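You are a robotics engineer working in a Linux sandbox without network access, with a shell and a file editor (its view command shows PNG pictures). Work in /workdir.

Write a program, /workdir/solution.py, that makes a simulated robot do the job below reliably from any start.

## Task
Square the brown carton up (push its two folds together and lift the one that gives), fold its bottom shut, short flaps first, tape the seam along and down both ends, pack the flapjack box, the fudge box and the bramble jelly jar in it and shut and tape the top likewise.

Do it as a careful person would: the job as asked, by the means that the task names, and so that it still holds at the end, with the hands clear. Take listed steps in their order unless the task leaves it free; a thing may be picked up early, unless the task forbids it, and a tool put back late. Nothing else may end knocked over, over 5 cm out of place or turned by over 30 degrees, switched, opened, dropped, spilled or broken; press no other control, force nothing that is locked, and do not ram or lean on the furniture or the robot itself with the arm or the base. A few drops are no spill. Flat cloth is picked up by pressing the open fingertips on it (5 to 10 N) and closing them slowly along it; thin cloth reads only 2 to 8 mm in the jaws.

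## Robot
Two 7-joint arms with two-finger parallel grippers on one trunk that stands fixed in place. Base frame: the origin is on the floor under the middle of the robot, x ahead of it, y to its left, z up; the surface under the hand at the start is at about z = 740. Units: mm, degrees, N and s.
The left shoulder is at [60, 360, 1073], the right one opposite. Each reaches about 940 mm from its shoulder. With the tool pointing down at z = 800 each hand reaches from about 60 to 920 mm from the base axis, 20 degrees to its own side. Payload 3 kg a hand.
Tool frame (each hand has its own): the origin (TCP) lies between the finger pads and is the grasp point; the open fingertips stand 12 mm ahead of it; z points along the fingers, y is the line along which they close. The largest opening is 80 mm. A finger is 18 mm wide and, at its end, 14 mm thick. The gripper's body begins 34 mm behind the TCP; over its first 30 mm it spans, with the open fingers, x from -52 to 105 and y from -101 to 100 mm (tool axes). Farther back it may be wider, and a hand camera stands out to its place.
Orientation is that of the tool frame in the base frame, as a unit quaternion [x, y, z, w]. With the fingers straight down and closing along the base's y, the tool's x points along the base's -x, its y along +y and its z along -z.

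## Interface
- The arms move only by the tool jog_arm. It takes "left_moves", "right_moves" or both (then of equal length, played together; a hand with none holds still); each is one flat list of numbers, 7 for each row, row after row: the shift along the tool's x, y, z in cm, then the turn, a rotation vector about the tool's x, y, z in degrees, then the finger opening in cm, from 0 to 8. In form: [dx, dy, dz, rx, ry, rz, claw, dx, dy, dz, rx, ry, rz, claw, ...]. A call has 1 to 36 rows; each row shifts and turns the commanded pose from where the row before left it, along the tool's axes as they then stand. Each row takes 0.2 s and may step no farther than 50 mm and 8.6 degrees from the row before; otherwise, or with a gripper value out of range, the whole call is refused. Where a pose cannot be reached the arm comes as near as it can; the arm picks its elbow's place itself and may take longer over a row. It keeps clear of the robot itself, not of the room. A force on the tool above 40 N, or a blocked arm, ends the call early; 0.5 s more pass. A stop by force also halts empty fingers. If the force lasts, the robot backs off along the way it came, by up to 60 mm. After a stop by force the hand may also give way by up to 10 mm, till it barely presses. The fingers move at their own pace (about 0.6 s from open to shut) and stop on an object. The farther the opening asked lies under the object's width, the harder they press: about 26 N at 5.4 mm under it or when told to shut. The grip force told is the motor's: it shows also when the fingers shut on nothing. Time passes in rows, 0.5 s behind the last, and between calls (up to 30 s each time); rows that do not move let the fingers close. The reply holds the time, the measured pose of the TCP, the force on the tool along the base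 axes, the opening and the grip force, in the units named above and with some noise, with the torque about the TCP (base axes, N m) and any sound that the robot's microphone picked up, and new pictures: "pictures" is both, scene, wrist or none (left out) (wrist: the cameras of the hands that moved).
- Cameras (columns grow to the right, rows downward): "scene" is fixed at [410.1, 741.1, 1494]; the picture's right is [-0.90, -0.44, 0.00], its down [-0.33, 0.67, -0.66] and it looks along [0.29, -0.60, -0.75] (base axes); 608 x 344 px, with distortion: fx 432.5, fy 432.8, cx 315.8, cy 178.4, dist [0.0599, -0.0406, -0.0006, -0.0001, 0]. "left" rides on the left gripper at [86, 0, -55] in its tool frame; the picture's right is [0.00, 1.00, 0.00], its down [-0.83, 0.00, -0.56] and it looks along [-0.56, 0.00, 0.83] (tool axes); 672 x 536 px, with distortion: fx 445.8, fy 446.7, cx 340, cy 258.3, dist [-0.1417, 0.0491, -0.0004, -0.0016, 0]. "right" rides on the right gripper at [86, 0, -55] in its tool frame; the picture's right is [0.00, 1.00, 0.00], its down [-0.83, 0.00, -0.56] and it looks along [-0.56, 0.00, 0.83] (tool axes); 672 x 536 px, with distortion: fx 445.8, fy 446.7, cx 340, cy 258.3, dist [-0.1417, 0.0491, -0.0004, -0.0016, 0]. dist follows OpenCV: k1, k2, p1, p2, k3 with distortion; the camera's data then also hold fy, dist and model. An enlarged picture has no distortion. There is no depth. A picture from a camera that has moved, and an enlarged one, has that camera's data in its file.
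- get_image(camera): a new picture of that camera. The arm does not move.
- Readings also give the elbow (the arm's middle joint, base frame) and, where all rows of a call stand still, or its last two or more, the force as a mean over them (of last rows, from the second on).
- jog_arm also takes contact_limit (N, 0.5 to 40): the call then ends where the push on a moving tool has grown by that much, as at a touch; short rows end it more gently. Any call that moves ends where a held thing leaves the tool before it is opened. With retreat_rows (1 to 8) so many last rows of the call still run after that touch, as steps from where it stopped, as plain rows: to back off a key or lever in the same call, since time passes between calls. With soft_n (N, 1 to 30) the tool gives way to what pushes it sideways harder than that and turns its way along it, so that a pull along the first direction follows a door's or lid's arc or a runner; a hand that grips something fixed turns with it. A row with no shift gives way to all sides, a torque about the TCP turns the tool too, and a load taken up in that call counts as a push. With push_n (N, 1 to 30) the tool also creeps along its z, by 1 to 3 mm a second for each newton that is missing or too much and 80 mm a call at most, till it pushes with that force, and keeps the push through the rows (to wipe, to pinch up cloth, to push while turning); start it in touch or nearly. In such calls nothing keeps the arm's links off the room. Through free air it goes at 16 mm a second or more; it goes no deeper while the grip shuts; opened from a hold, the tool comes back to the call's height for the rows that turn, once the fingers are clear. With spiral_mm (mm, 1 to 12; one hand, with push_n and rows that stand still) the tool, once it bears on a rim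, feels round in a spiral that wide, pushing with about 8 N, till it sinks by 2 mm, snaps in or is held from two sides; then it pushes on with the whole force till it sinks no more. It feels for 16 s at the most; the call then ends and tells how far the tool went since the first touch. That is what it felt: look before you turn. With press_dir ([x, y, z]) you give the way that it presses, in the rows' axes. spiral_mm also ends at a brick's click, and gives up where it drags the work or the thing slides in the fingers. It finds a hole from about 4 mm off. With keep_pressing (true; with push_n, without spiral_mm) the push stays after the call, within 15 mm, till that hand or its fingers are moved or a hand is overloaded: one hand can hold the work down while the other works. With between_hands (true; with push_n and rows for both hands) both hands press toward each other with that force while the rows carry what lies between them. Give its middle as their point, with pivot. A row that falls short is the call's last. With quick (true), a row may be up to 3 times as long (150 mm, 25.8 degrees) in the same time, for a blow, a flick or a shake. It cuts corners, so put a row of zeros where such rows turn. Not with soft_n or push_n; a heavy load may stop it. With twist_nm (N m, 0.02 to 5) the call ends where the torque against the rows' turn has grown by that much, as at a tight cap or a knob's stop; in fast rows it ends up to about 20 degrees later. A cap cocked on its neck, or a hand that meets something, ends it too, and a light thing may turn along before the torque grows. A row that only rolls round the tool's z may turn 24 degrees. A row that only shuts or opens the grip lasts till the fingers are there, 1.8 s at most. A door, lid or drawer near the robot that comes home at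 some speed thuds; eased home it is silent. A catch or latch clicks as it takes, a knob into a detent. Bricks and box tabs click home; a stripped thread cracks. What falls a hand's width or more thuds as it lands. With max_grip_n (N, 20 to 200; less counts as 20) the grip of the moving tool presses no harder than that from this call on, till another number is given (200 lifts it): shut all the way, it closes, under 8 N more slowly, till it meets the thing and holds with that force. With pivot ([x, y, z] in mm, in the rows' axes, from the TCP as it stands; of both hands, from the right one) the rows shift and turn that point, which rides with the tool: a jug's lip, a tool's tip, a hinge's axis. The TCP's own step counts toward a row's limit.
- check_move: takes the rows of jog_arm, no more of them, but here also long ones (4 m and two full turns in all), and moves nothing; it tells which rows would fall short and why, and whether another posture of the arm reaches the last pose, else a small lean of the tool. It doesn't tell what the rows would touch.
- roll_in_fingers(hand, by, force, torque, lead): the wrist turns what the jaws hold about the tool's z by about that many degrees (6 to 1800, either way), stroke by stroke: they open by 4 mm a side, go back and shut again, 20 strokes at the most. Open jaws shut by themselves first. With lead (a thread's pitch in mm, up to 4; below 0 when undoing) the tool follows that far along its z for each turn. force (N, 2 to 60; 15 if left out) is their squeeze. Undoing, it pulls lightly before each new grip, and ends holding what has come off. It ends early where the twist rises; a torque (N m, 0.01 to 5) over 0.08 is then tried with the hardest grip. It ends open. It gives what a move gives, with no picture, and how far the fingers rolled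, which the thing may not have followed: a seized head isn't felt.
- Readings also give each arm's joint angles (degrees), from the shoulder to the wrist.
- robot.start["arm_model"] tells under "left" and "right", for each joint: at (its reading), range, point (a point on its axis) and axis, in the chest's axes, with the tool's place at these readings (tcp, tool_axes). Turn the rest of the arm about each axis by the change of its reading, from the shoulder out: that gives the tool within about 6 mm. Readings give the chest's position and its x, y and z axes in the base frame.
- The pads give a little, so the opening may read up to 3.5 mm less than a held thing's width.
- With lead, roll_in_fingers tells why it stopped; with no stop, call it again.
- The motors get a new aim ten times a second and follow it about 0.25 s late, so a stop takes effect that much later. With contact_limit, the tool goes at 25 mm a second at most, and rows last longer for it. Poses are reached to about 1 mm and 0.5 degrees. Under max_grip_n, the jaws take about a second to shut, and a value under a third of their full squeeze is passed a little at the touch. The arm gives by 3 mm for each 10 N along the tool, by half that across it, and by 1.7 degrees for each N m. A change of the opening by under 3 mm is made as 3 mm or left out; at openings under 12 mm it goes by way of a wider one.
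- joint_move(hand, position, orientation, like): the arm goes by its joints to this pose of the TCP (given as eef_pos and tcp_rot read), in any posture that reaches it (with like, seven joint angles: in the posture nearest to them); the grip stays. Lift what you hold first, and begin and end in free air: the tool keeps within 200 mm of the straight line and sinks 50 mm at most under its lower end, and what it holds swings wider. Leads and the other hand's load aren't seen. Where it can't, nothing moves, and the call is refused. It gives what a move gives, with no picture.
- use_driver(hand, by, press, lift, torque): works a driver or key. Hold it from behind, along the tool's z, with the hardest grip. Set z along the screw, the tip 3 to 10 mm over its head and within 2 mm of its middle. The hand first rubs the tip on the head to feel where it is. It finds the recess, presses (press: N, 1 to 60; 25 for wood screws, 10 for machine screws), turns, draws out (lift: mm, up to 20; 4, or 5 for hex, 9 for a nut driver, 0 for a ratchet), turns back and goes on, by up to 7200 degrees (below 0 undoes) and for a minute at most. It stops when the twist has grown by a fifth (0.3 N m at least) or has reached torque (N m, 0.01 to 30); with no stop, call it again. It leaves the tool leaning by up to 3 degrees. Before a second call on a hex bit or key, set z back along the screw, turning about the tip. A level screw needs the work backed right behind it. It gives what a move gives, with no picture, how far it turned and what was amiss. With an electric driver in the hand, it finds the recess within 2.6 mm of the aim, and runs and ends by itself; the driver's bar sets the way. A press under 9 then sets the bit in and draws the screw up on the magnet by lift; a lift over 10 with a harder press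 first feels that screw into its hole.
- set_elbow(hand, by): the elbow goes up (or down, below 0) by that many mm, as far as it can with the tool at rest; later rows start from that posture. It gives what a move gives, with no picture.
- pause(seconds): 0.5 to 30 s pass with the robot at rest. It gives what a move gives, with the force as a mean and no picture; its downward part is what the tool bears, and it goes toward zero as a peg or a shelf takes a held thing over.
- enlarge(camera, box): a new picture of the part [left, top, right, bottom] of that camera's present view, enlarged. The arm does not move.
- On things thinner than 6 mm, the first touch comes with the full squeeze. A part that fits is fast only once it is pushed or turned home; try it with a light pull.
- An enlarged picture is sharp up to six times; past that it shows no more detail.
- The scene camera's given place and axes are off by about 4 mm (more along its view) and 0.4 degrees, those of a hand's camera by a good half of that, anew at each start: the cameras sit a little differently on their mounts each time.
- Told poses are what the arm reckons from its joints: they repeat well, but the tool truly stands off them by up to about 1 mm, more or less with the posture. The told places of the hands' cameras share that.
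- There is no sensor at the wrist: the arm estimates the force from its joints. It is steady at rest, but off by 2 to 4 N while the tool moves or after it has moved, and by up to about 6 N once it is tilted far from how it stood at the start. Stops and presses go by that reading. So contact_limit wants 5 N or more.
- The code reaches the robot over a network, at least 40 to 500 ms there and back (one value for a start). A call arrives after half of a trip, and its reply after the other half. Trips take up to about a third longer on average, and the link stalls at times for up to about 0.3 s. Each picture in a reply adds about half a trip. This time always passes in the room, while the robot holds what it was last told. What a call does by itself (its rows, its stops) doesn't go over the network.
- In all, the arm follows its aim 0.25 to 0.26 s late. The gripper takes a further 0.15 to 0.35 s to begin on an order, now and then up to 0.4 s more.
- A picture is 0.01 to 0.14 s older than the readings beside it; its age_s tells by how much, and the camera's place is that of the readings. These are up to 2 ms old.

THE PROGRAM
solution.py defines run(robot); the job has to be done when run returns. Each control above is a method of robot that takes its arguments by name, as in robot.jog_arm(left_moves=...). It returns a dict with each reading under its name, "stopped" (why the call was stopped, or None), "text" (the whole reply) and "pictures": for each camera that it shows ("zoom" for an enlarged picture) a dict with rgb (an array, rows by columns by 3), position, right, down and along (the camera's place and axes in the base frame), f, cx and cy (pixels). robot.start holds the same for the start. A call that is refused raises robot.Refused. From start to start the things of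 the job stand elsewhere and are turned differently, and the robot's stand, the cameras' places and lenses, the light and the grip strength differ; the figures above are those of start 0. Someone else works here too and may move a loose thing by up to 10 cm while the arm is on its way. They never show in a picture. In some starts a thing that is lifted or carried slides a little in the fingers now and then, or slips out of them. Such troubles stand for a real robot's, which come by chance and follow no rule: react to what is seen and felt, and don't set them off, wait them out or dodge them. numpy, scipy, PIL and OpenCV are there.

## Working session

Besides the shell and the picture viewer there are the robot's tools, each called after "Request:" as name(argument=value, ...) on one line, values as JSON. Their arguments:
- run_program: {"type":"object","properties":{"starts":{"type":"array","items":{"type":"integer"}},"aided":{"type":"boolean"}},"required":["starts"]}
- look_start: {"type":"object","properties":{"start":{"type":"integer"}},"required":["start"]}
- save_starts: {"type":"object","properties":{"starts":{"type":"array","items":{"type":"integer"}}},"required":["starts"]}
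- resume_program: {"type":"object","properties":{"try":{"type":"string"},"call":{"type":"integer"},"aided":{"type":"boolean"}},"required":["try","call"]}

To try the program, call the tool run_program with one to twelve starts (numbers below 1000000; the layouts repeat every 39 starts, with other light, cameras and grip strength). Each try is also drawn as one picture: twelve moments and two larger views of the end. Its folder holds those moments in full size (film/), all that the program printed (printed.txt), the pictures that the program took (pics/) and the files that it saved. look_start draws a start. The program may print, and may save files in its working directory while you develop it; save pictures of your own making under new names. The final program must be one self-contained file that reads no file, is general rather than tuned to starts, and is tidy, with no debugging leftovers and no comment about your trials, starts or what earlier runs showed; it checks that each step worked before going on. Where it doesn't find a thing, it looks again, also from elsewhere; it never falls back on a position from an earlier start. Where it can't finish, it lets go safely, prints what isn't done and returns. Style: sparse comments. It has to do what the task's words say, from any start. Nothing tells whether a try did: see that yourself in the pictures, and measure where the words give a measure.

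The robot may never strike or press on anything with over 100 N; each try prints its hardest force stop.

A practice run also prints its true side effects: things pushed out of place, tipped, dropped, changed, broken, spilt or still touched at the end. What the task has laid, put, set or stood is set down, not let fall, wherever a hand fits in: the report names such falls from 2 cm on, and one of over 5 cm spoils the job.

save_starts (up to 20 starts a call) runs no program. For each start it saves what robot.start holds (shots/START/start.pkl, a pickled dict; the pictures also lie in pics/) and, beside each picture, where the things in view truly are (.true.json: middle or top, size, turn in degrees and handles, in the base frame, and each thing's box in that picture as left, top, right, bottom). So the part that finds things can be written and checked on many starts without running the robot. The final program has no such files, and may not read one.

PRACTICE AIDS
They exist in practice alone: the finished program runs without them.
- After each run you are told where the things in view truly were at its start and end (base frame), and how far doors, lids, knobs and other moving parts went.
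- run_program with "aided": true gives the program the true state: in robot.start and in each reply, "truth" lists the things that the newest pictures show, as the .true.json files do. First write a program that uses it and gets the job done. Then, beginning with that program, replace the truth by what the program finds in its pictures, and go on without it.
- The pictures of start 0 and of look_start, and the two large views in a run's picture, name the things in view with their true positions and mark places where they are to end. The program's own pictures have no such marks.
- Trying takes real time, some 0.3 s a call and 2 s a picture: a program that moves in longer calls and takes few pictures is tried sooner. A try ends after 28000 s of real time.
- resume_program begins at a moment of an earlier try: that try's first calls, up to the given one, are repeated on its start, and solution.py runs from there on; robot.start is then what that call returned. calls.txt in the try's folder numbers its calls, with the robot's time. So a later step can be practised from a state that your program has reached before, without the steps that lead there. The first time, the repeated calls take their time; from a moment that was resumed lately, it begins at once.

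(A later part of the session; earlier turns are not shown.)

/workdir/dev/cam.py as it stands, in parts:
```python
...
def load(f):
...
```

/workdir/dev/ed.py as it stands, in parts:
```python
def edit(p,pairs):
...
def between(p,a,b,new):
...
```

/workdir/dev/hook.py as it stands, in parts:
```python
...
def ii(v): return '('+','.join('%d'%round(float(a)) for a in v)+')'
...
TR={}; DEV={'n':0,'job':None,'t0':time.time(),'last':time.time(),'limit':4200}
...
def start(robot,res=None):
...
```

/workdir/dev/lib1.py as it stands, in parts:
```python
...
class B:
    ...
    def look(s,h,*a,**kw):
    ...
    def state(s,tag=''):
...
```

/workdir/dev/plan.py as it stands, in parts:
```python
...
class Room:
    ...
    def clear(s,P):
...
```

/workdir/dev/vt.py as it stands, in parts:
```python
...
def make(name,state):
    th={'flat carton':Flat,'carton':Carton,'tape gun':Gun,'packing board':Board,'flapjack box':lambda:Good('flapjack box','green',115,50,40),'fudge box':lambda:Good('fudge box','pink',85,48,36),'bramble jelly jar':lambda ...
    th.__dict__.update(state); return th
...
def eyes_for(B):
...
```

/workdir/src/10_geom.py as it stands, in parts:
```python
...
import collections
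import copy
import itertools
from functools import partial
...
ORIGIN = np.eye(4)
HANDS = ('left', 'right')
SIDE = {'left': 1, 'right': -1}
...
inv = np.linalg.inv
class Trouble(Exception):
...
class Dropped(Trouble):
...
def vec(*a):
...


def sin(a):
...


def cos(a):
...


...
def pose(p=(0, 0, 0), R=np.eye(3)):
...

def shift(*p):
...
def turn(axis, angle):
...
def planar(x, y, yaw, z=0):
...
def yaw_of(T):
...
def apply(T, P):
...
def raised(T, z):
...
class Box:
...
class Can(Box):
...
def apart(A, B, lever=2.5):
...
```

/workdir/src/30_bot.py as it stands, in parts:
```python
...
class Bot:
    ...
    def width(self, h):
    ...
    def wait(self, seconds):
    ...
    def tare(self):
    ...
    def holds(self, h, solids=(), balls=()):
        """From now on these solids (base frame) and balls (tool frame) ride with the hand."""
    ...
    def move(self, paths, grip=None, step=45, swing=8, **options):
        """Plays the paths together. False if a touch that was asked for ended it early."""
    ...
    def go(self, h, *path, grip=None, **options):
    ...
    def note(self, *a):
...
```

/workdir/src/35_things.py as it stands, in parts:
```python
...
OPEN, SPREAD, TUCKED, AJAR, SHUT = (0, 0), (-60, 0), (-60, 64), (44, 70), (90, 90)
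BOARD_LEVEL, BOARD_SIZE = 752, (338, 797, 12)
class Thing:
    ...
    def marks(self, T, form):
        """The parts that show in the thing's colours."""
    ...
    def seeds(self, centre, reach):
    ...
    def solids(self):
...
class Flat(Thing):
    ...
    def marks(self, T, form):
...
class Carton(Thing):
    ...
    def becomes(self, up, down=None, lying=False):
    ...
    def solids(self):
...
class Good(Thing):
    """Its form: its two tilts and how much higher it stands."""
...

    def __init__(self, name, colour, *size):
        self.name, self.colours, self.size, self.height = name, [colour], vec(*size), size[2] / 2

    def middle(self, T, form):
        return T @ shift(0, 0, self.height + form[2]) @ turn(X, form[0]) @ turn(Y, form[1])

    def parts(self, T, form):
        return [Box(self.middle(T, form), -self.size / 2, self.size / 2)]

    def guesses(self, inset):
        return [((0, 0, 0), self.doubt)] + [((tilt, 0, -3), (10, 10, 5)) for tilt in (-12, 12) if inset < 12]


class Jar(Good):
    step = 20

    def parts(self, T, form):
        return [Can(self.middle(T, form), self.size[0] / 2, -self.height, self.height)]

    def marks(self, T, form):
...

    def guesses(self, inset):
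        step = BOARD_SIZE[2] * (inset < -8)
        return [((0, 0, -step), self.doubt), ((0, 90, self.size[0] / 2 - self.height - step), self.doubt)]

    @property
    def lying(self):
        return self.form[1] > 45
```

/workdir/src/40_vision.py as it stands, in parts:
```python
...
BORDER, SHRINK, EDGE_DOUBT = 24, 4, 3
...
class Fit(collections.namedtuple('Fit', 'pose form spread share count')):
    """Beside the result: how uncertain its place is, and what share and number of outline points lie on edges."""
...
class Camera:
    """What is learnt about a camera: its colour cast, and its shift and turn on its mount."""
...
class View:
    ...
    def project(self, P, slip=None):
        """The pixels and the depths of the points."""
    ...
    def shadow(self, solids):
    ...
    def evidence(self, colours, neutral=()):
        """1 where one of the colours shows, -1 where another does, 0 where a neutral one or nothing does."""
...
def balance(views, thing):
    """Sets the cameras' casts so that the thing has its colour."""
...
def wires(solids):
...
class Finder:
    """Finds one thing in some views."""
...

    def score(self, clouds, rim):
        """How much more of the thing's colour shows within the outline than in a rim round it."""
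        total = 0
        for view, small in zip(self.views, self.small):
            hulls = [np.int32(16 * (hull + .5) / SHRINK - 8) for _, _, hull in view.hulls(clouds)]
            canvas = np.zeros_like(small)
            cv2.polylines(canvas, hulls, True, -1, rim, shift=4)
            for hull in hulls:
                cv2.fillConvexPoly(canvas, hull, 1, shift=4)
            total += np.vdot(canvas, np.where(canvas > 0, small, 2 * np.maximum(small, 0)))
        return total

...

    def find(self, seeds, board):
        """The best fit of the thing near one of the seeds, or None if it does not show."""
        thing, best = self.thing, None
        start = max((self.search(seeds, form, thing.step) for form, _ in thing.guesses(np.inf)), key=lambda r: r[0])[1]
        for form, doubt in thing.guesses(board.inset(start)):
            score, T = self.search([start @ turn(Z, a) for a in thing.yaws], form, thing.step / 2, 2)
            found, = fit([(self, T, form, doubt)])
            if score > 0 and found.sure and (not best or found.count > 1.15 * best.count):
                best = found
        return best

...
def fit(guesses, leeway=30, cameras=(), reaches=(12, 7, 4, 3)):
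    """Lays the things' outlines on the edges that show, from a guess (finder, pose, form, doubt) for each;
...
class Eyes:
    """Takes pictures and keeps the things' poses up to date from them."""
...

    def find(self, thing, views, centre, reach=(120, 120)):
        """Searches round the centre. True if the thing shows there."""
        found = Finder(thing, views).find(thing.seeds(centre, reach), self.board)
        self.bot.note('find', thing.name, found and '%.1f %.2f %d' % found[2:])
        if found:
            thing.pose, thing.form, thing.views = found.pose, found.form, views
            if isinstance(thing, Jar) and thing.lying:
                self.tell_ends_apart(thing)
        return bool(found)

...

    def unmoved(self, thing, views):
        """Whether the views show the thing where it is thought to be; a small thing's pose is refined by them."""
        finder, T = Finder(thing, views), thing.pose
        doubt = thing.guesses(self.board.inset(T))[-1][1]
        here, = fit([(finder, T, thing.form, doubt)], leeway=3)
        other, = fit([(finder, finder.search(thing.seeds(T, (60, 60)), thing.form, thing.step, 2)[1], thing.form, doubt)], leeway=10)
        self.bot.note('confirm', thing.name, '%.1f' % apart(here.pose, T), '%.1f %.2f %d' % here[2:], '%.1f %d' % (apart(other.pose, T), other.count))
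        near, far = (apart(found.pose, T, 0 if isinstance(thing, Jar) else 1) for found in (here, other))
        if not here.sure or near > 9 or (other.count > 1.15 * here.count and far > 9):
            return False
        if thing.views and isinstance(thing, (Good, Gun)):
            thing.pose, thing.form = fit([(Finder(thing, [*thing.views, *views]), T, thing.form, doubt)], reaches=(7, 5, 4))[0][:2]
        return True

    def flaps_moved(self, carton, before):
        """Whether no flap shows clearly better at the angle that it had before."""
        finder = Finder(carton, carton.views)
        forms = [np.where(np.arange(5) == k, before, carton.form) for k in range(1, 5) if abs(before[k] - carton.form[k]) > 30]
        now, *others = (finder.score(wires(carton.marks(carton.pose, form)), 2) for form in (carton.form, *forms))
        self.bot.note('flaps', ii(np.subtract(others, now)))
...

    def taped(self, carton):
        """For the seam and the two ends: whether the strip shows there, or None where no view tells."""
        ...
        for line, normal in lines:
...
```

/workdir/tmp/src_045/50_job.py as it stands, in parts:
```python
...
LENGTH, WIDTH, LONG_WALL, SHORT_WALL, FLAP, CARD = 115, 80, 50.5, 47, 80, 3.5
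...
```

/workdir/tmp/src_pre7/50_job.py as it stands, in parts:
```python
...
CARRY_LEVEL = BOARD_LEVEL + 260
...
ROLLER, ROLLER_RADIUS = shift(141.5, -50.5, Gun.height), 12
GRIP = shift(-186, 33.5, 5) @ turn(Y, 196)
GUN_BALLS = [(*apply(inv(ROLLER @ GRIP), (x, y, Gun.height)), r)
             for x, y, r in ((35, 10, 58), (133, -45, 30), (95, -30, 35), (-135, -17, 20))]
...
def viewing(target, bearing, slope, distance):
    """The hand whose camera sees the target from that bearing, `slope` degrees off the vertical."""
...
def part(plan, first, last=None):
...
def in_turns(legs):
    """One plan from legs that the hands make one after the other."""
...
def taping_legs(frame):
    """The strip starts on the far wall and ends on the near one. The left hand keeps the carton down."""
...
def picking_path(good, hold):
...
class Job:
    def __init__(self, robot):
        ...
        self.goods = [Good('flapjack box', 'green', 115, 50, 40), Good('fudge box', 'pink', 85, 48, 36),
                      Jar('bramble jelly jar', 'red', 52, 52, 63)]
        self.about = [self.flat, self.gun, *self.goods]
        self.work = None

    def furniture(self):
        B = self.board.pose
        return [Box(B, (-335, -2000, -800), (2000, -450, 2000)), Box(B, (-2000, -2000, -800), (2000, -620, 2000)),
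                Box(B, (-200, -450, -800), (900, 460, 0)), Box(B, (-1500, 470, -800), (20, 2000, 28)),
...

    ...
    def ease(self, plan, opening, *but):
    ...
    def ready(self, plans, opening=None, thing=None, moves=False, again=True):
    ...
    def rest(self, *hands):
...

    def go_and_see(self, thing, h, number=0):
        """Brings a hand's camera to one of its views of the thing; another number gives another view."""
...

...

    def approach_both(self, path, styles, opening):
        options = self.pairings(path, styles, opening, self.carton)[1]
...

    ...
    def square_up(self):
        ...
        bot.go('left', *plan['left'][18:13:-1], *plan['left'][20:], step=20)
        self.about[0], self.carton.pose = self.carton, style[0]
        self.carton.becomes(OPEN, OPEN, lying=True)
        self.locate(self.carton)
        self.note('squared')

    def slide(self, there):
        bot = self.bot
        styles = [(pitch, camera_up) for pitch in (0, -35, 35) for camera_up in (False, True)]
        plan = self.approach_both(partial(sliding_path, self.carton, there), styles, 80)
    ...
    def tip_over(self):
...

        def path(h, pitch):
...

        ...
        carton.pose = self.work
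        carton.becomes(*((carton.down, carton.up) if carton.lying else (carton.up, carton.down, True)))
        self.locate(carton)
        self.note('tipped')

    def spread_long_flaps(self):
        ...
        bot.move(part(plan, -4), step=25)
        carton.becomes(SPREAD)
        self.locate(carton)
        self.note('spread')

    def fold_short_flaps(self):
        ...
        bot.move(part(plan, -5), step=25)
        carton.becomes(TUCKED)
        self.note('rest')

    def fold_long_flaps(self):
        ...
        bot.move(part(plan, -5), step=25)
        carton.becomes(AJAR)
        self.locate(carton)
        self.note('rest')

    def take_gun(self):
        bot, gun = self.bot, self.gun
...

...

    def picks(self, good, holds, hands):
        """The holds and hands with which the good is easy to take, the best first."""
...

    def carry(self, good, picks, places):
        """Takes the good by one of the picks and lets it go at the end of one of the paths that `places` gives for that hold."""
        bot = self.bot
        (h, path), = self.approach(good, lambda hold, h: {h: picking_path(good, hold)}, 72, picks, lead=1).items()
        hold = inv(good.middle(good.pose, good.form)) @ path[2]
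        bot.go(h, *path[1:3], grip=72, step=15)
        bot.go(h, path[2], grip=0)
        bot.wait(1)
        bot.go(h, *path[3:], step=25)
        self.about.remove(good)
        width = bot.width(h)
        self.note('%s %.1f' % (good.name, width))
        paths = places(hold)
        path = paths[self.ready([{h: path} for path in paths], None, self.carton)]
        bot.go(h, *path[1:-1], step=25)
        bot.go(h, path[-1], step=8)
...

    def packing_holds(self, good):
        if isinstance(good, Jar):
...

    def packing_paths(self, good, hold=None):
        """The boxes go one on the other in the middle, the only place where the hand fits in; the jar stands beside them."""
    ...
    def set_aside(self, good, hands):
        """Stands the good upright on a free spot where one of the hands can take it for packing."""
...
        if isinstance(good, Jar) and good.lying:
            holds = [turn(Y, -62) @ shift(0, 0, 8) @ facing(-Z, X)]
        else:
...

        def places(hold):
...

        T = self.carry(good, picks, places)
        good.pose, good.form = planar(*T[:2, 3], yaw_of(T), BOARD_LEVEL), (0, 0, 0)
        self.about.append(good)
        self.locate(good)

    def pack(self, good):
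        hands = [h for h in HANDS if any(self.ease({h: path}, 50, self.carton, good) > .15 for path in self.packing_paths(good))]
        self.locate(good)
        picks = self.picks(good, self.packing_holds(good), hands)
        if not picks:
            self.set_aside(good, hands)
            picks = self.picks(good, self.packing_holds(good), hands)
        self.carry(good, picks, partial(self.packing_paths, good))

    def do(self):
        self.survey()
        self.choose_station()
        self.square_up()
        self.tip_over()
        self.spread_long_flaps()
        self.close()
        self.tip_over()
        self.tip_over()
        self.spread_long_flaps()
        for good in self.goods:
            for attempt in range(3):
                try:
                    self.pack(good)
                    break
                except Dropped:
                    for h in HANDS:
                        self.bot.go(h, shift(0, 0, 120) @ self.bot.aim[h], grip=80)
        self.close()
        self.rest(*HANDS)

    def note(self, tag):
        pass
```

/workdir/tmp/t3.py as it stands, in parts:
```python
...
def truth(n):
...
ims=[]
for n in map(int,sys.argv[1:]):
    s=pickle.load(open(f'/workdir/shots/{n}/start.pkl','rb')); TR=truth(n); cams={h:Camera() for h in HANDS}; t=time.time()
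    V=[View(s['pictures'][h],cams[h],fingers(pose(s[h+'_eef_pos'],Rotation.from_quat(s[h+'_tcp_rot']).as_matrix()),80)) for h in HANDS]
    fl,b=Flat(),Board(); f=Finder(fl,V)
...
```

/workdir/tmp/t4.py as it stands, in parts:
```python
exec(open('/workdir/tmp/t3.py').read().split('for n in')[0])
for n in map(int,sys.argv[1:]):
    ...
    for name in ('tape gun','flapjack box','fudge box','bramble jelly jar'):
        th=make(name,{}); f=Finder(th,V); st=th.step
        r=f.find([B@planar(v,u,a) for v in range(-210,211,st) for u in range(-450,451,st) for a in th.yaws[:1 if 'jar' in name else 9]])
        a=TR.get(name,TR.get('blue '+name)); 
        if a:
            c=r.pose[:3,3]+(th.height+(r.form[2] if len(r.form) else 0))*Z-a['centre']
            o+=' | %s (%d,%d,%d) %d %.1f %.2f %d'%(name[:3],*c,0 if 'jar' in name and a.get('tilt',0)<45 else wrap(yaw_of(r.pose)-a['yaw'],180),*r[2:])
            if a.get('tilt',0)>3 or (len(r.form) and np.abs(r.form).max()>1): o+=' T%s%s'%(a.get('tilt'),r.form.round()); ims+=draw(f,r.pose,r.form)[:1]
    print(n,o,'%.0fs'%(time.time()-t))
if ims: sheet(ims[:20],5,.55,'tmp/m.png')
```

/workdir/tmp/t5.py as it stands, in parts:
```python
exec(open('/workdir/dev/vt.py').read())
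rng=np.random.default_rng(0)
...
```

```bash
cd /workdir; python3 - <<'E'
import sys; sys.path.insert(0,'/workdir/dev'); from ed import *
between('src/40_vision.py','    def score(self, clouds, rim):','    def find(self, seeds, board)','''    def score(self, clouds):
        """How well the thing's colour fills the outline and keeps out of a rim round it, and how much of it is inside."""
        score = inside = 0
        for view, small in zip(self.views, self.small):
            hulls = [np.int32(16 * (hull + .5) / SHRINK - 8) for _, _, hull in view.hulls(clouds)]
            canvas, own = np.zeros(small.shape, np.uint8), np.maximum(small, 0)
            cv2.polylines(canvas, hulls, True, 2, self.thing.rim, shift=4)
            for hull in hulls:
                cv2.fillConvexPoly(canvas, hull, 1, shift=4)
            score += np.vdot(canvas == 1, small) - 2 * np.vdot(canvas == 2, own)
            inside += np.vdot(canvas == 1, own)
        return score, inside

    def search(self, seeds, form, step, tries=2):
        """Climbs from the best of the seeds to the best pose. Gives its score and the pose."""
        clouds, found = wires(self.thing.marks(ORIGIN, form)), []
        moves = np.array([(cos(a), sin(a), 0) for a in range(0, 360, 60)] + [Z, -Z]) * (1, 1, 50 / np.abs(clouds).max())

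        def rate(poses):
            return np.array([self.score(apply(T, clouds)) for T in poses])

        ratings = rate(seeds)
        for k in np.unique(np.argsort(-ratings, 0)[:tries]):
            score, T, stride = ratings[k, 0], seeds[k], step / 2
            for _ in range(40):
                near = [T @ planar(*stride * move) for move in moves]
                scores = rate(near)[:, 0]
                score, T, stride = (scores.max(), near[scores.argmax()], stride) if scores.max() > score else (score, T, stride / 2)
                if stride < 2:
                    break
            found.append((score, T))
        return max(found, key=lambda f: f[0])

''')
edit('src/40_vision.py',[("form, thing.step / 2, 2)","form, thing.step / 2, 1)"),("thing.form, thing.step, 2)[1]","thing.form, thing.step)[1]"),
("wires(carton.marks(carton.pose, form)), 2) for","wires(carton.marks(carton.pose, form)))[0] for")])
E
sed -i 's/f.find(\[B@planar\(.*\)\])$/f.find([B@planar\1],eyes_for(B).board)/; s/^        if a:$/        if r is None: o+=" | "+name[:3]+" NONE"\n        elif a:/' tmp/t4.py
sed -i 's/^            c=r.pose\[:3,3\]+/            if "jar" in name and r.form[1]>45: th.pose,th.form,th.views=r.pose,r.form,V; eyes_for(B).tell_ends_apart(th); r=r._replace(pose=th.pose)\n&/' tmp/t4.py
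(OMP_NUM_THREADS=1 timeout 560 python3 tmp/t4.py $(seq 0 19) > tmp/o1.txt 2>&1 & OMP_NUM_THREADS=1 timeout 560 python3 tmp/t4.py $(seq 20 38) > tmp/o2.txt 2>&1; wait); cat tmp/o1.txt tmp/o2.txt | sed -E 's/ \| [a-z]{3} \(-?[0-4],-?[0-4],-?[0-2]\) -?[01] [0-9.]+ [0-9.]+ [0-9]+( |$)/ /g; s/ \| [a-z]{3} \(-?[0-4],-?[0-4],-?[0-2]\) -?[01] [0-9.]+ [0-9.]+ [0-9]+( |$)/ /g; s/ \| [a-z]{3} \(-?[0-4],-?[0-4],-?[0-2]\) -?[01] [0-9.]+ [0-9.]+ [0-9]+( |$)/ /g'
```

```text
0  | tap NONE 2s
1  | fla (0,-5,0) 0 0.7 1.00 102 | bra (0,-5,0) 0 1.0 0.81 39 2s
2  2s
3  2s
4  2s
5  T19[-17.   3.  -5.] 2s
6  2s
7  | tap (-3,4,0) -8 1.0 1.00 36 | bra NONE 2s
8  2s
9  T15[-13.  -5.  -4.] T14[-10. -10.  -0.] | bra NONE 2s
10  | fla (5,0,0) 0 0.7 0.94 97 | fud (2,0,0) -2 1.0 0.60 51 | bra (8,-3,0) 0 1.2 0.72 43 2s
11  2s
12  2s
13  | bra (6,-2,0) 0 1.4 0.79 38 2s
14  | tap NONE | bra (-8,-7,0) 0 1.3 0.40 34 2s
15  | tap NONE 2s
16  | tap (1,5,0) 0 0.7 0.81 105 2s
17  2s
18  T12[-13.  -4.  -2.] | bra NONE 2s
19  2s
20  2s
21  | tap NONE | fla (2,0,-5) 0 1.3 0.77 105 T19[-17.  -1. -11.] | fud (1,-6,0) 0 0.6 0.46 72 2s
22  | tap NONE 2s
23  | tap NONE | fla (0,-7,0) -5 1.5 0.54 38 | bra (-7,-4,0) 0 1.3 0.81 39 2s
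24  | fud (-7,0,0) 0 0.6 1.00 85 | bra (-7,0,0) 0 1.1 0.81 39 2s
25  2s
26  2s
27  2s
28  | tap (0,8,0) -6 1.3 0.82 32 2s
29  | fla (-6,-4,3) 0 1.2 0.72 73 T13[-0. -0.  0.] T16[-16.  -4.  -2.] 2s
30  | tap NONE | fla (-5,0,0) 0 0.8 1.00 102 | bra (-6,1,0) 0 1.3 0.67 32 2s
31  | tap NONE 2s
32  2s
33  T13[-13.   4.  -3.] | fud NONE 2s
34  | tap NONE | fud (-3,-1,2) 8 0.7 0.77 66 T14[-0.  0. -0.] 2s
35  2s
36  | tap NONE 2s
37  2s
38  | tap NONE 2s
```

```bash
cd /workdir; cat > tmp/t6.py <<'E'
exec(open('/workdir/tmp/t3.py').read().split('for n in')[0])
for n in (7,18,0):
    s=pickle.load(open(f'/workdir/shots/{n}/start.pkl','rb')); TR=truth(n); cam=Camera(); h='left'
    v=View(s['pictures'][h],cam,[]); a=TR['bramble jelly jar']; print(a)
    x,y=np.int32(v.project(vec(*a['centre']))[0]); sl=np.s_[y-50:y+50,x-50:x+50]
    K=np.array([[445.8,0,340],[0,446.7,258.3],[0,0,1]]); rgb=cv2.undistort(s['pictures'][h]['rgb'],K,s['pictures'][h]['dist'],None,K+[[0,0,24],[0,0,24],[0,0,0]])
    rgb=np.pad(rgb,((0,48),(0,48),(0,0)))
    g=np.clip(128+200*v.chroma,0,255); im=np.dstack([g[...,0],0*g[...,0]+128,g[...,1]]).astype(np.uint8)
    e=np.repeat((128+120*v.evidence(['red'],['grey','beige'])).astype(np.uint8)[...,None],3,2)
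    ims.append(np.hstack([cv2.resize(i[sl],None,fx=4,fy=4) for i in (rgb,im,e)]))
    print((100*v.chroma[y,x-36:x+37:6]).round().tolist())
cv2.imwrite('tmp/m.png',np.vstack(ims)[...,::-1])
E
python3 tmp/t6.py
```

```text
{'name': 'bramble jelly jar', 'centre': [653.0, 454.0, 765.0], 'size': [52.0, 52.0, 63.0], 'yaw': 2.0, 'tilt': 91, 'foot_top_z': [730.0, 801.0], 'box': [428, 338, 502, 392]}
[[16.0, -23.0], [7.0, 2.0], [9.0, 15.0], [16.0, 15.0], [21.0, 15.0], [21.0, 15.0], [21.0, 14.0], [20.0, 13.0], [20.0, 14.0], [23.0, 14.0], [76.0, 11.0], [105.0, -8.0], [66.0, -7.0]]
{'name': 'bramble jelly jar', 'centre': [654.0, 473.0, 766.0], 'size': [52.0, 52.0, 63.0], 'yaw': 3.0, 'tilt': 91, 'foot_top_z': [735.0, 796.0], 'box': [353, 227, 429, 291]}
[[12.0, -19.0], [2.0, 13.0], [5.0, 15.0], [9.0, 14.0], [14.0, 12.0], [20.0, 15.0], [24.0, 15.0], [26.0, 16.0], [23.0, 16.0], [22.0, 12.0], [62.0, 11.0], [104.0, -9.0], [101.0, -12.0]]
{'name': 'bramble jelly jar', 'centre': [476.0, 290.0, 783.0], 'size': [52.0, 52.0, 63.0], 'yaw': -123.0, 'tilt': 0, 'foot_top_z': [752.0, 815.0], 'box': [224, 133, 301, 226]}
[[21.0, 4.0], [45.0, 3.0], [66.0, 5.0], [9.0, 3.0], [37.0, 4.0], [57.0, 4.0], [57.0, 3.0], [62.0, 4.0], [14.0, 3.0], [70.0, 2.0], [26.0, 12.0], [-3.0, 3.0], [-22.0, 14.0]]
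```

View /workdir/tmp/m.png

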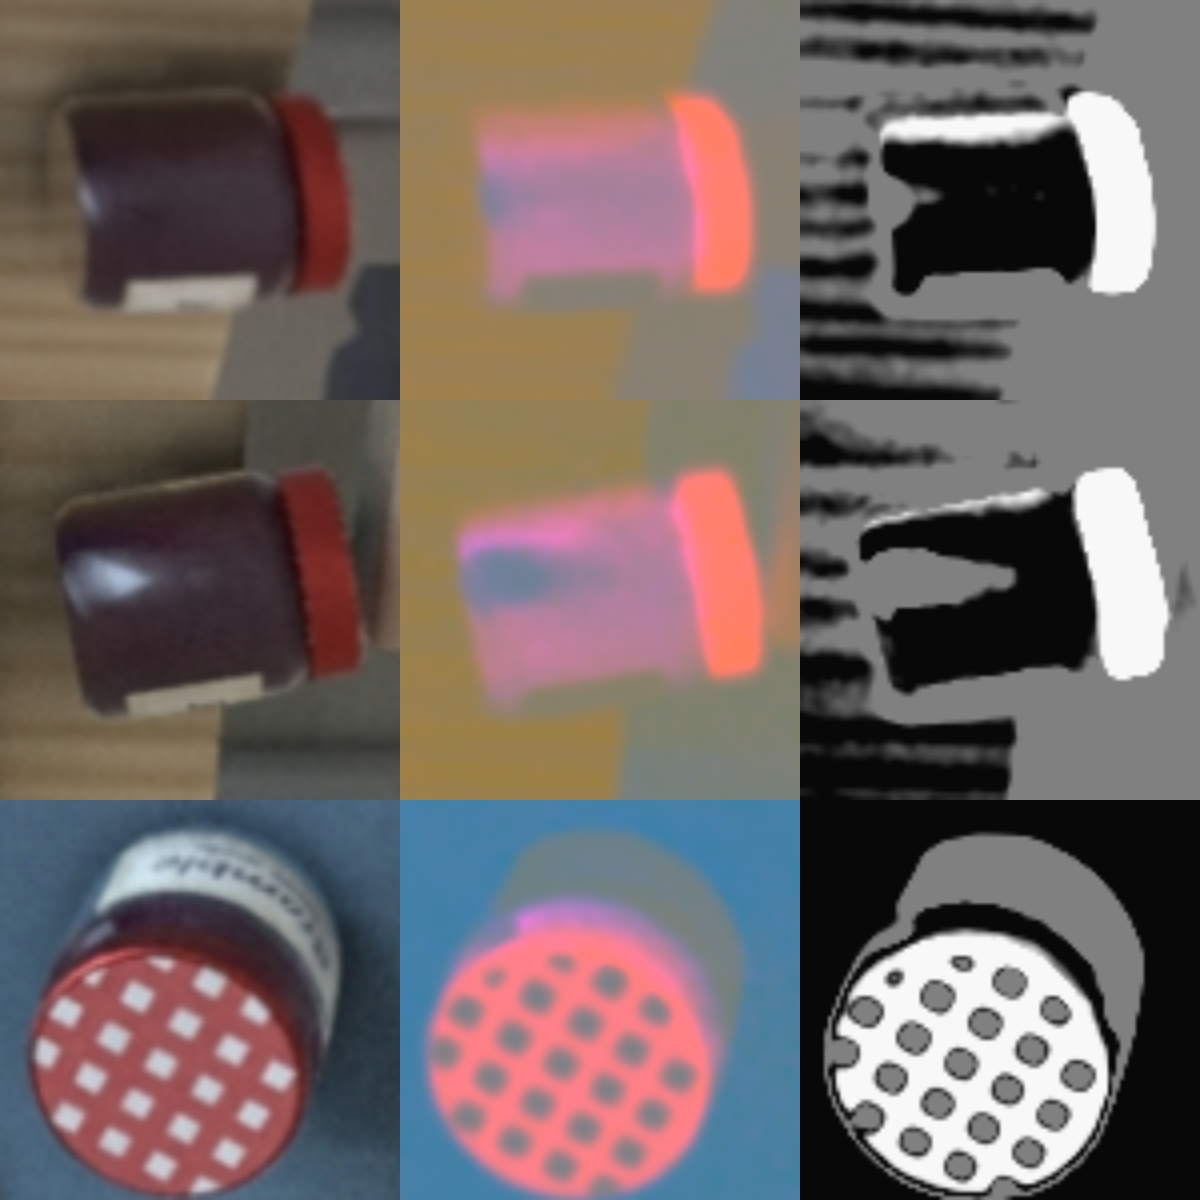

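```bash
cd /workdir; python3 - <<'E'
import sys; sys.path.insert(0,'/workdir/dev'); from ed import *
between('src/35_things.py','class Jar(Good):',None,'''class Jar(Good):
    """Of a standing jar the lid is sought, of a lying one the jelly too."""
    step = 20

    def lies(self, lying):
        self.lying, self.colours, self.yaws = (True, ['red', 'pink'], Good.yaws) if lying else (False, ['red'], (0,))
        return self

    def parts(self, T, form):
        return [Can(self.middle(T, form), self.size[0] / 2, -self.height, self.height)]

    def lid(self, T, form):
        return [Can(self.middle(T, form), 24.3, self.height - 11.3, self.height - .6)]

    def marks(self, T, form):
        return [Can(self.middle(T, form), 24.3, 5 - self.height, self.height - .6)] if self.lying else self.lid(T, form)

    def guesses(self, inset):
        z = (self.size[0] / 2 - self.height) * self.lying - BOARD_SIZE[2] * (inset < -8)
        return [((0, 90 * self.lying, z), self.doubt)]
''')
edit('src/35_things.py',[("    form, doubt, range, neutral, step, yaws = (0, 0, 0), (.1, .1, .1), 260, ['grey', 'beige'], 30, (-45, 0, 45, 90)\n","    form, doubt, range, lying = (0, 0, 0), (.1, .1, .1), 260, False\n    neutral, step, yaws = ['grey', 'beige'], 30, (-45, 0, 45, 90)\n")])
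between('src/40_vision.py','    def find(self, thing, views, centre',"    def unmoved",'''    def find(self, thing, views, centre, reach=(120, 120), covers=()):
        """Searches round the centre. True if the thing shows there. What `covers` holds might be taken for a lying jar."""
        looks = [copy.copy(thing).lies(lying) for lying in (False, True)] if isinstance(thing, Jar) else [thing]
        fits = [Finder(look, views, covers * k).find(look.seeds(centre, reach), self.board) for k, look in enumerate(looks)]
        k = np.argmax([found.share - .2 * k if found else -1 for k, found in enumerate(fits)])
        self.bot.note('find', thing.name, [found and '%.1f %.2f %d' % found[2:] for found in fits])
        if fits[k]:
            thing.pose, thing.form, thing.views = fits[k].pose, fits[k].form, views
            if isinstance(thing, Jar) and thing.lies(k).lying:
                thing.pose = max(thing.pose, thing.pose @ planar(4, 0, 180), key=lambda T: sum(
                    np.vdot(view.shadow(thing.lid(T, thing.form)), view.evidence(['red'])) for view in views))
        return bool(fits[k])

''')
edit('src/40_vision.py',[("        start = max((self.search(seeds, form, thing.step) for form, _ in thing.guesses(np.inf)), key=lambda r: r[0])[1]\n","        start = self.search(seeds, thing.guesses(np.inf)[0][0], thing.step)[1]\n")])
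s=open('/workdir/tmp/t4.py').read()
a=s.index("        th=make(name"); b=s.index("        a=TR.get")
s=s[:a]+"""        th=make(name,{}); ey=eyes_for(B); FB.notes.clear(); ok=ey.find(th,V,B,(240,500),cov); f=Finder(th,V)
        r=Fit(th.pose,th.form,0,0,0) if ok else None
        if ok and 'fud' in name: cov=th.solids()
        if 'jar' in name: o+=' '+FB.notes[0][22:]
"""+s[b:]
s=s.replace("; o=''","; o=''; cov=[]"); s='\n'.join(l for l in s.split('\n') if 'tell_ends' not in l).replace('),180),*r[2:])','),360 if "jar" in name else 180),*r[2:])').replace("a['yaw'],180)","a['yaw'],360 if 'jar' in name else 180)")
open('/workdir/tmp/t4.py','w').write(s)
E
(OMP_NUM_THREADS=1 timeout 560 python3 tmp/t4.py $(seq 0 19) > tmp/o1.txt 2>&1 & OMP_NUM_THREADS=1 timeout 560 python3 tmp/t4.py $(seq 20 38) > tmp/o2.txt 2>&1; wait); cat tmp/o1.txt tmp/o2.txt | sed -E 's/^([0-9]+) .*(\[(.|None).*\] \| bra)/\1 \2/; s/0.0 0.00 0//'
```

```text
0 ['0.7 1.00 48', '1.1 0.36 31'] | bra (0,-2,0) 0  4s
1 ['1.1 0.83 40', '1.3 0.55 46'] | bra (0,-5,0) 0  3s
2 ['1.1 0.65 47', '1.4 0.45 45'] | bra (2,0,0) 0  4s
3 ['1.0 0.71 48', '1.2 0.39 43'] | bra (0,1,0) 0  3s
4 ['1.0 0.77 49', '1.3 0.29 36'] | bra (1,2,0) 0  3s
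5 ['0.7 0.81 75', '1.2 0.30 42'] | bra (0,-1,0) 0  3s
6 ['1.3 0.79 38', '1.9 0.51 36'] | bra (1,0,0) 0  3s
7 [None, '1.3 0.56 34'] | bra (2,0,0) 96  T91[ -0.  90. -18.] 3s
8 ['1.1 0.92 44', '1.5 0.56 39'] | bra (3,-2,0) 0  3s
9 [None, '2.4 0.47 28'] | bra (12,-7,-4) 0  T0[ 0. 90. -5.] 4s
10 ['1.3 0.72 43', '1.5 0.32 34'] | bra (8,-3,0) 0  3s
11 ['0.9 0.92 44', '1.4 0.53 37'] | bra (2,0,0) 0  3s
12 ['1.1 0.81 39', '1.6 0.34 24'] | bra (-1,0,0) 0  3s
13 ['1.4 0.75 36', '1.9 0.35 35'] | bra (6,-2,0) 0  3s
14 ['1.4 0.33 26', None] | bra (5,-4,0) 0  4s
15 ['1.1 0.83 40', '1.5 0.51 36'] | bra (0,-1,0) 0  4s
16 ['1.2 0.90 43', '2.3 0.49 34'] | bra (3,-3,0) 0  4s
17 ['1.3 0.73 35', '1.5 0.36 37'] | bra (0,1,0) 0  4s
18 [None, '1.1 0.47 32'] | bra (0,1,0) 98  T91[ -0.  90. -17.] 4s
19 ['1.2 0.85 41', None] | bra (0,1,0) 0  3s
20 ['1.0 0.94 45', '1.3 0.46 32'] | bra (2,-1,0) 0  4s
21 ['0.9 0.55 53', None] | bra (1,1,0) 0  3s
22 ['0.9 0.57 55', None] | bra (0,1,0) 0  4s
23 ['1.2 0.79 38', '1.7 0.43 30'] | bra (-6,-4,0) 0  3s
24 ['1.2 0.85 41', '1.5 0.51 36'] | bra (-7,0,0) 0  3s
25 ['0.9 0.67 64', '1.0 0.39 50'] | bra (1,0,0) 0  3s
26 ['0.9 1.00 48', '1.3 0.50 35'] | bra (3,0,0) 0  3s
27 ['1.2 0.77 37', None] | bra (-2,2,0) 0  3s
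28 ['0.9 0.75 50', None] | bra (3,-1,0) 0  3s
29 ['1.0 0.94 45', '1.3 0.42 39'] | bra (-3,-1,0) 0  4s
30 ['1.3 0.69 33', '1.6 0.42 34'] | bra (-6,1,0) 0  3s
31 ['1.3 0.75 36', None] | bra (2,0,0) 0  3s
32 ['1.5 0.92 22', '2.5 0.51 27'] | bra (2,0,0) 0  3s
33 ['0.9 0.58 56', '0.9 0.35 49'] | bra (1,-1,0) 0  3s
34 ['1.0 0.90 43', '1.4 0.41 35'] | bra (0,-1,0) 0  3s
35 ['1.0 0.43 33', '0.9 0.48 50'] | bra (-2,-3,0) 0  4s
36 ['1.1 0.90 43', '1.5 0.53 37'] | bra (-1,0,0) 0  3s
37 ['0.8 0.89 51', '1.0 0.52 47'] | bra (-1,-3,0) 0  4s
38 ['1.1 0.81 39', '1.7 0.41 31'] | bra (-1,0,0) 0  3s
```

```bash
cd /workdir; python3 - <<'E'
import sys; sys.path.insert(0,'/workdir/dev'); from ed import *
between('src/40_vision.py','    def flaps_moved(','    def taped(','''    def changed(self, carton, before):
        """Whether the carton shows better as it should be now than as it was, or with any one flap as it was."""
        rivals = [(before, before.form)] if before.lying != carton.lying else [
            (carton, np.where(np.arange(5) == k, before.form, carton.form)) for k in range(1, 5) if abs(before.form[k] - carton.form[k]) > 15]
        now, *others = (Finder(thing, carton.views).search([carton.pose], form, 12)[0] for thing, form in [(carton, carton.form), *rivals])
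        self.bot.note('changed', ii(carton.form), ii(np.subtract(others, now)))
        return max(others, default=0) < now + 150

''')
edit('src/40_vision.py',[("            (carton, np.where(np.arange(5) == k, before.form, carton.form)) for k in range(1, 5) if abs(before.form[k] - carton.form[k]) > 15]",
"            (carton, np.where(np.arange(5) == k, before.form, carton.form))\n            for k in range(1, 5) if abs(before.up[1 - k % 2] - carton.up[1 - k % 2]) > 30]"),
("reach=(120, 120), covers=()):","reach, covers=()):"),("covers * k)","covers if k else ())")])
J='src/50_job.py'
edit(J,[
("        self.work = None\n","        self.eyes, self.work, self.put_back = Eyes(self.bot, self.board), None, None\n"),
("Jar('bramble jelly jar', 'red', 52, 52, 63)]","Jar('bramble jelly jar', 'red', 52, 52, 63).lies(False)]"),
("Box(B, (-335, -2000, -800), (2000, -450, 2000))","Box(B, (-355, -2000, -800), (2000, -443, 2000))"),
])
between(J,'    def go_and_see(','    def approach_both(','''    def view_of(self, h, target, bearings, slopes, distance):
        """The view of a hand's camera from the first of these places that it gets to, as a list that may be empty."""
        try:
            self.ready([{h: [viewing(target, bearing, slope, distance)]} for bearing in bearings for slope in slopes], 80)
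        except NoWay:
            return []
        return [self.eyes.view(h)]

    def views_of(self, thing, number, target=None):
        """Another number gives other views."""
        target, views = thing.pose[:3, 3] + thing.height * Z if target is None else target, []
        for h in thing.watchers:
            if not self.bot.load[h] and not (views and isinstance(thing, Good)):
                bearings = np.roll([125, 160, 90, 195, 60], -number) * SIDE[h] + yaw_of(self.board.pose)
                views += self.view_of(h, target, bearings, thing.slopes, thing.range * (1 + .1 * number))
        return views

    def find(self, thing, views, centre, reach):
        covers = [solid for good in self.goods[:2] if good in self.about for solid in good.solids()]
        return bool(views) and self.eyes.find(thing, views, centre, reach, covers)

    def sees(self, thing):
        views = []
        for number in range(3):
            views += self.views_of(thing, number)
            if self.find(thing, views, thing.pose, [120 + 60 * number] * 2):
                return True
        return False

    def locate(self, thing):
        if not self.sees(thing):
            raise Trouble('the %s is not to be seen' % thing.name)

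    def confirm(self, thing):
        """Looks from where the hands are."""
        hands = [h for h in HANDS if apart(self.bot.aim[h], thing.pose, 0) < 300 and (h == 'left' or self.gun in self.about)]
        return not hands or self.eyes.unmoved(thing, [self.eyes.view(h) for h in hands])

    def expect(self, fault, *state):
        """Looks whether the carton has come into this state."""
        carton, before = self.carton, copy.copy(self.carton)
        carton.becomes(*state)
        if not (self.sees(carton) and self.eyes.changed(carton, before)):
            carton.becomes(before.up, before.down, before.lying)
            raise Trouble(fault)

    def find_board(self):
        """The flat carton is found first; it tells the cameras' casts and where to seek the board."""
        bot, eyes, flat = self.bot, self.eyes, self.flat
        views, scene = [eyes.view(h, bot.robot.start) for h in HANDS], eyes.view('scene', bot.robot.start)
        seeds = [planar(x, y, yaw, BOARD_LEVEL) for x in range(350, 900, 80) for y in range(-700, 700, 80) for yaw in range(-60, 61, 30)]
        for twist in (40, -80, 40, None):
            found = Finder(flat, views).find(seeds, self.board)
            if found:
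                break
            if twist is None:
                raise Trouble('the flat carton is not to be seen')
            bot.move({h: [shift(0, 0, 30) @ bot.aim[h] @ turn(Z, twist)] for h in HANDS})
            views += [eyes.view(h) for h in HANDS]
        flat.pose = found.pose
        balance(views + [scene], flat)
        self.board.pose = Finder(self.board, views + [scene], flat.solids()).search(self.board.seeds(flat.pose, (100, 200)), (), 50)[1]
        return views

    def survey(self):
        """Finds everything, and from several views of board and carton how the hands' cameras sit."""
        board, flat = self.board, self.flat
        first, views = self.find_board(), []
        for h in HANDS:
            bearings = vec(125, 160, 90, 195, 60) * SIDE[h] + yaw_of(board.pose)
            for target, order, distance in ((flat.pose[:3, 3], 0, 450), (flat.pose[:3, 3], 2, 450), (apply(board.pose, 300 * SIDE[h] * Y), 1, 380)):
                views += self.view_of(h, target, np.roll(bearings, -order), flat.slopes, distance)
        balance(first + views, board)
        if not self.find(flat, views, flat.pose, (120, 120)):
            self.locate(flat)
        finder = Finder(board, first + views, flat.solids())
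        guesses = [(finder, finder.search([board.pose], (), 30)[1], (), ()), (Finder(flat, flat.views), flat.pose, (), ())]
        fits = fit(guesses, cameras=[self.eyes.cameras[h] for h in HANDS], reaches=(12, 8, 5, 4, 3))
        if not fits[0].sure:
            raise Trouble('the packing board is not to be seen')
        board.pose, flat.pose = (found.pose for found in fits)
        self.note('survey %.2f %.2f' % (fits[0].share, fits[1].share))
        for thing in self.about[1:]:
            for v, u in ((0, 300), (0, -300), (100, 380), (0, 0), (None, None)):
                if self.find(thing, views, board.pose, (240, 500)):
                    break
                if u is None:
                    raise Trouble('the %s is not to be seen' % thing.name)
                views = views[-6:] + self.views_of(thing, 2, apply(board.pose, (v, u, 0)))

    def approach(self, thing, make, opening, options=((),), moves=False, lead=0):
        """Goes to the start of the plan that `make` gives for one of the options, and `lead` steps on,
        and looks from there whether the thing is still in its place."""
        doubted = None
        for _ in range(4):
            plans = [make(*option) for option in options]
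            k = self.ready(plans, opening, thing, moves)
            if lead:
                self.bot.move(part(plans[k], 1, 1 + lead), step=30)
            if (doubted is not None and apart(doubted, thing.pose, 1) < 4) or self.confirm(thing):
                return make(*options[k])
            if lead:
                self.bot.move(part(plans[k], 0, 1))
            doubted = thing.pose
            self.locate(thing)
        raise Trouble('the %s does not stay in its place' % thing.name)

''')
edit(J,[
('''        self.about[0], self.carton.pose = self.carton, style[0]
        self.carton.becomes(OPEN, OPEN, lying=True)
        self.locate(self.carton)
        self.note('squared')
''','''        self.about[0], self.carton.pose = self.carton, style[0]
        self.carton.becomes(OPEN, OPEN, lying=True)
        if not self.sees(self.carton) or abs(self.carton.form[0]) > 15:
            self.about[0] = self.flat
            self.locate(self.flat)
            raise Trouble('the carton did not square up')
        self.note('squared')
'''),
('''        carton.becomes(*((carton.down, carton.up) if carton.lying else (carton.up, carton.down, True)))
        self.locate(carton)
''','''        self.expect('the carton did not tip over', *((carton.down, carton.up) if carton.lying else (carton.up, carton.down, True)))
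'''),
('''        carton.becomes(SPREAD)
        self.locate(carton)
''','''        self.expect('the long flaps did not stay spread', SPREAD)
'''),
('''        carton.becomes(TUCKED)
''','''        self.expect('the short flaps did not stay folded', TUCKED)
'''),
('''        carton.becomes(AJAR)
        self.locate(carton)
''','''        self.expect('the long flaps did not stay folded', AJAR)
'''),
])
between(J,'    def take_gun(','    def picks(','''    def grasp(self, thing, h, lift, width, balls=()):
        """Shuts the fingers on the thing and lifts it."""
        bot = self.bot
        bot.go(h, bot.aim[h], grip=0)
        bot.wait(1)
        if abs(bot.width(h) - width) > 7:
            bot.go(h, bot.aim[h], lift[0], grip=width + 24, step=10)
            raise Trouble('the fingers did not get the %s' % thing.name)
        self.about.remove(thing)
        bot.holds(h, thing.solids(), balls)
        self.held = h, thing, [*lift[::-1], bot.aim[h]]
        bot.go(h, *lift, step=25)
        self.note('%s %.1f %.1f' % (thing.name, bot.width(h), bot.now[h + '_grasp_force']))
        self.feel_load(width)

    def feel_load(self, width):
        if self.bot.width(self.held[0]) < width - 10:
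            raise Dropped('the %s slipped out of the fingers' % self.held[1].name)

    def set_down(self, path):
        """Lowers what is held along the path, lets go and draws the hand back."""
        bot, h = self.bot, self.held[0]
        bot.go(h, *path[1:-1], step=30)
        bot.go(h, path[-1], step=8)
        self.note('down')
        bot.go(h, path[-1], grip=bot.width(h) + (23 if self.held[1] is self.gun else 14))
        bot.wait(.5)
        bot.holds(h)
        self.held = None
        bot.go(h, *path[-2::-1], step=30)

    def put_back(self):
        h, thing, path = self.held
        self.ready([{h: path}])
        self.set_down(path)
        self.about.append(thing)
        self.note('put back')

    def take_gun(self):
        bot, gun = self.bot, self.gun
        self.locate(gun)
        path = self.approach(gun, lambda: {'right': [shift(0, 0, z) @ gun.pose @ ROLLER @ GRIP for z in (200, 55, 0, 25, 260)]}, 45, lead=1)['right']
        bot.go('right', *path[1:3], grip=45, step=20)
        self.grasp(gun, 'right', path[3:], 22, GUN_BALLS)

    def lay_tape(self):
        bot, carton = self.bot, self.carton
        self.approach(carton, lambda: in_turns(taping_legs(carton.frame).values()), {'left': 80})
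        paces = {'above': 45, 'come': 30, 'far': 5, 'aside': 30, 'along': 10, 'near': 4, 'off': 20, 'let go': 40, 'leave': 30}
        for name, (h, path) in taping_legs(carton.frame).items():
            bot.go(h, *path, grip={'above': 80, 'aside': 70}.get(name), step=paces.get(name, 8), swing=5 if h == 'right' else 8)
            if name == 'come':
                bot.tare()
            if name in ('come', 'hold', 'far', 'up', 'over', 'begin', 'along', 'near', 'down', 'cut'): self.note(name)

    def tape(self):
        carton = self.carton
        self.take_gun()
        self.lay_tape()
        self.put_back()
        self.expect('the tape does not hold the flaps', SHUT)
        end = apply(carton.frame, (LENGTH, 0, 30))
        for h in HANDS:
            if self.eyes.taped(carton)[2] is None:
                carton.views += self.view_of(h, end, vec(50, 65, 35) * SIDE[h] + yaw_of(carton.pose), (45, 30), 280)
        self.note('taped')
        if False in self.eyes.taped(carton):
            raise Trouble('the tape does not lie along the seam and down both ends')

''')
edit(J,[("self.eyes, self.work, self.put_back = Eyes(self.bot, self.board), None, None","self.eyes, self.work, self.held = Eyes(self.bot, self.board), None, None")])
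between(J,'    def carry(','    def packing_holds(','''    def carry(self, good, picks, places):
        """Takes the good by one of the picks and lets it go at the end of one of the paths that `places` gives for that hold."""
        (h, path), = self.approach(good, lambda hold, h: {h: picking_path(good, hold)}, 72, picks, lead=1).items()
        hold = inv(good.middle(good.pose, good.form)) @ path[2]
        self.bot.go(h, *path[1:3], grip=72, step=15)
        self.grasp(good, h, path[3:], good.size[1])
        path = self.approach(self.carton, lambda k: {h: places(hold)[k]}, None, [(k,) for k in range(len(places(hold)))])[h]
        self.feel_load(good.size[1])
        self.set_down(path)
        T = path[-1] @ inv(hold)
        good.pose, good.form = planar(*T[:2, 3], yaw_of(T), BOARD_LEVEL), (0, 0, T[2, 3] - good.height - BOARD_LEVEL)
        self.note('placed')
        return h

''')
edit(J,[('''        T = self.carry(good, picks, places)
        good.pose, good.form = planar(*T[:2, 3], yaw_of(T), BOARD_LEVEL), (0, 0, 0)
        self.about.append(good)
''','''        self.carry(good, picks, places)
        self.about.append(good)
'''),
("        if isinstance(good, Jar) and good.lying:\n","        if good.lying:\n"),
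])
between(J,'    def pack(self, good):',None,'''    def pack(self, good):
        if good not in self.about:
            return
        hands = [h for h in HANDS if any(self.ease({h: path}, 50, self.carton, good) > .15 for path in self.packing_paths(good))]
        self.locate(good)
        picks = self.picks(good, self.packing_holds(good), hands)
        if not picks:
            self.set_aside(good, hands)
            picks = self.picks(good, self.packing_holds(good), hands)
        if not picks:
            raise Trouble('the %s is out of reach' % good.name)
        h = self.carry(good, picks, partial(self.packing_paths, good))
        if not self.eyes.shows(good, self.eyes.view(h)):
            raise Trouble('the %s does not show in the carton' % good.name)

    def recover(self, trouble):
        """Takes the hands off the work; what one of them still holds is put back."""
        bot = self.bot
        if self.held and (isinstance(trouble, Dropped) or bot.width(self.held[0]) < 10):
            h, thing, path = self.held
            thing.pose = shift(*(bot.aim[h] - path[-1])[:2, 3], 0) @ thing.pose
            if thing is self.gun or min(solid.distance(thing.pose[:3, 3] + 20 * Z) for solid in self.carton.solids()) > 0:
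                self.about.append(thing)
            bot.holds(h)
            bot.opening[h], self.held = 80, None
        for h in HANDS:
            with contextlib.suppress(Trouble):
                back = bot.aim[h] @ shift(0, 0, -20)
                bot.go(h, back, raised(back, max(back[2, 3], min(back[2, 3] + 120, CARRY_LEVEL + 40))), step=20)
        if self.held:
            self.put_back()

    def persist(self, step):
        for tries_left in (2, 1, 0):
            try:
                return step()
            except Trouble as trouble:
                self.note('TROUBLE %s' % trouble)
                self.recover(trouble)
                if not tries_left:
                    raise

    def do(self):
        closing = [self.fold_short_flaps, self.fold_long_flaps]
        stages = [('square the carton up', [self.survey, self.choose_station, self.square_up]),
                  ('fold the bottom shut', [self.tip_over, self.spread_long_flaps, *closing]), ('tape the bottom', [self.tape]),
                  ('turn the carton over', [self.tip_over, self.tip_over, self.spread_long_flaps]),
                  *[('pack the ' + good.name, [partial(self.pack, good)]) for good in self.goods],
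                  ('fold the top shut', closing), ('tape the top', [self.tape])]
        try:
            while stages:
                for step in stages[0][1]:
                    self.persist(step)
                del stages[0]
        except (Trouble, self.bot.robot.Refused) as trouble:
            print('Stopped: %s. Not done: %s.' % (trouble, ', '.join(name for name, _ in stages)))
        if self.board.pose is not None:
            with contextlib.suppress(Trouble):
                self.rest(*HANDS)

    def note(self, tag):
        pass


def run(robot):
    Job(robot).do()
''')
edit('src/10_geom.py',[("import copy\n","import contextlib\nimport copy\n")])
edit('src/40_vision.py',[("    def changed(self, carton","""    def shows(self, good, view):
        \"\"\"Whether the good's colour shows round its place.\"\"\"
        near = view.shadow([Can(good.middle(good.pose, good.form), 60, -good.height, good.height)])
        self.bot.note('shows', int((near * view.evidence(good.colours, good.neutral) > .5).sum()), int((near * view.clear).sum()))
        return (near * view.evidence(good.colours, good.neutral) > .5).sum() > 200 or (near * view.clear).sum() < 5000

    def changed(self, carton""")])
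E
sed -n '/    def set_aside/,/    def pack/p' src/50_job.py
```

```text
    def set_aside(self, good, hands):
        """Stands the good upright on a free spot where one of the hands can take it for packing."""
        board, sample = self.board.pose, type(good)(good.name, good.colours[0], *good.size)
        if good.lying:
            holds = [turn(Y, -62) @ shift(0, 0, 8) @ facing(-Z, X)]
        else:
            yaws = range(0, 360, 45) if isinstance(good, Jar) else (0, 180)
            holds = [planar(0, 0, a, good.height - 12) @ turn(Y, tilt) @ facing(-Z, X) for tilt in (0, -25, 20, -45) for a in yaws]
        picks = self.picks(good, holds, HANDS)
        spots = [board @ planar(v, u, yaw) for v in range(-110, 111, 55) for u in range(-160, 321, 60) for yaw in (0, 90)]
        spots.sort(key=lambda T: -margin([(0, 0, 20), (0, 0, 150)], [T, T], self.solids(good)))
        usable = []
        for sample.pose in spots[:16]:
            if len(usable) < 3 and self.picks(sample, self.packing_holds(sample)[:2], hands):
                usable.append(sample.pose)
        if not picks or not usable:
            raise Trouble('the %s is out of reach' % good.name)

        def places(hold):
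            ends = [T @ planar(0, 0, a, good.height) @ hold for T in usable for a in range(0, 360, 60 if isinstance(good, Jar) else 180)]
            return [[raised(T, CARRY_LEVEL), shift(0, 0, 30) @ T, shift(0, 0, 1) @ T] for T in ends]

        self.carry(good, picks, places)
        self.about.append(good)
        self.locate(good)

    def pack(self, good):
```

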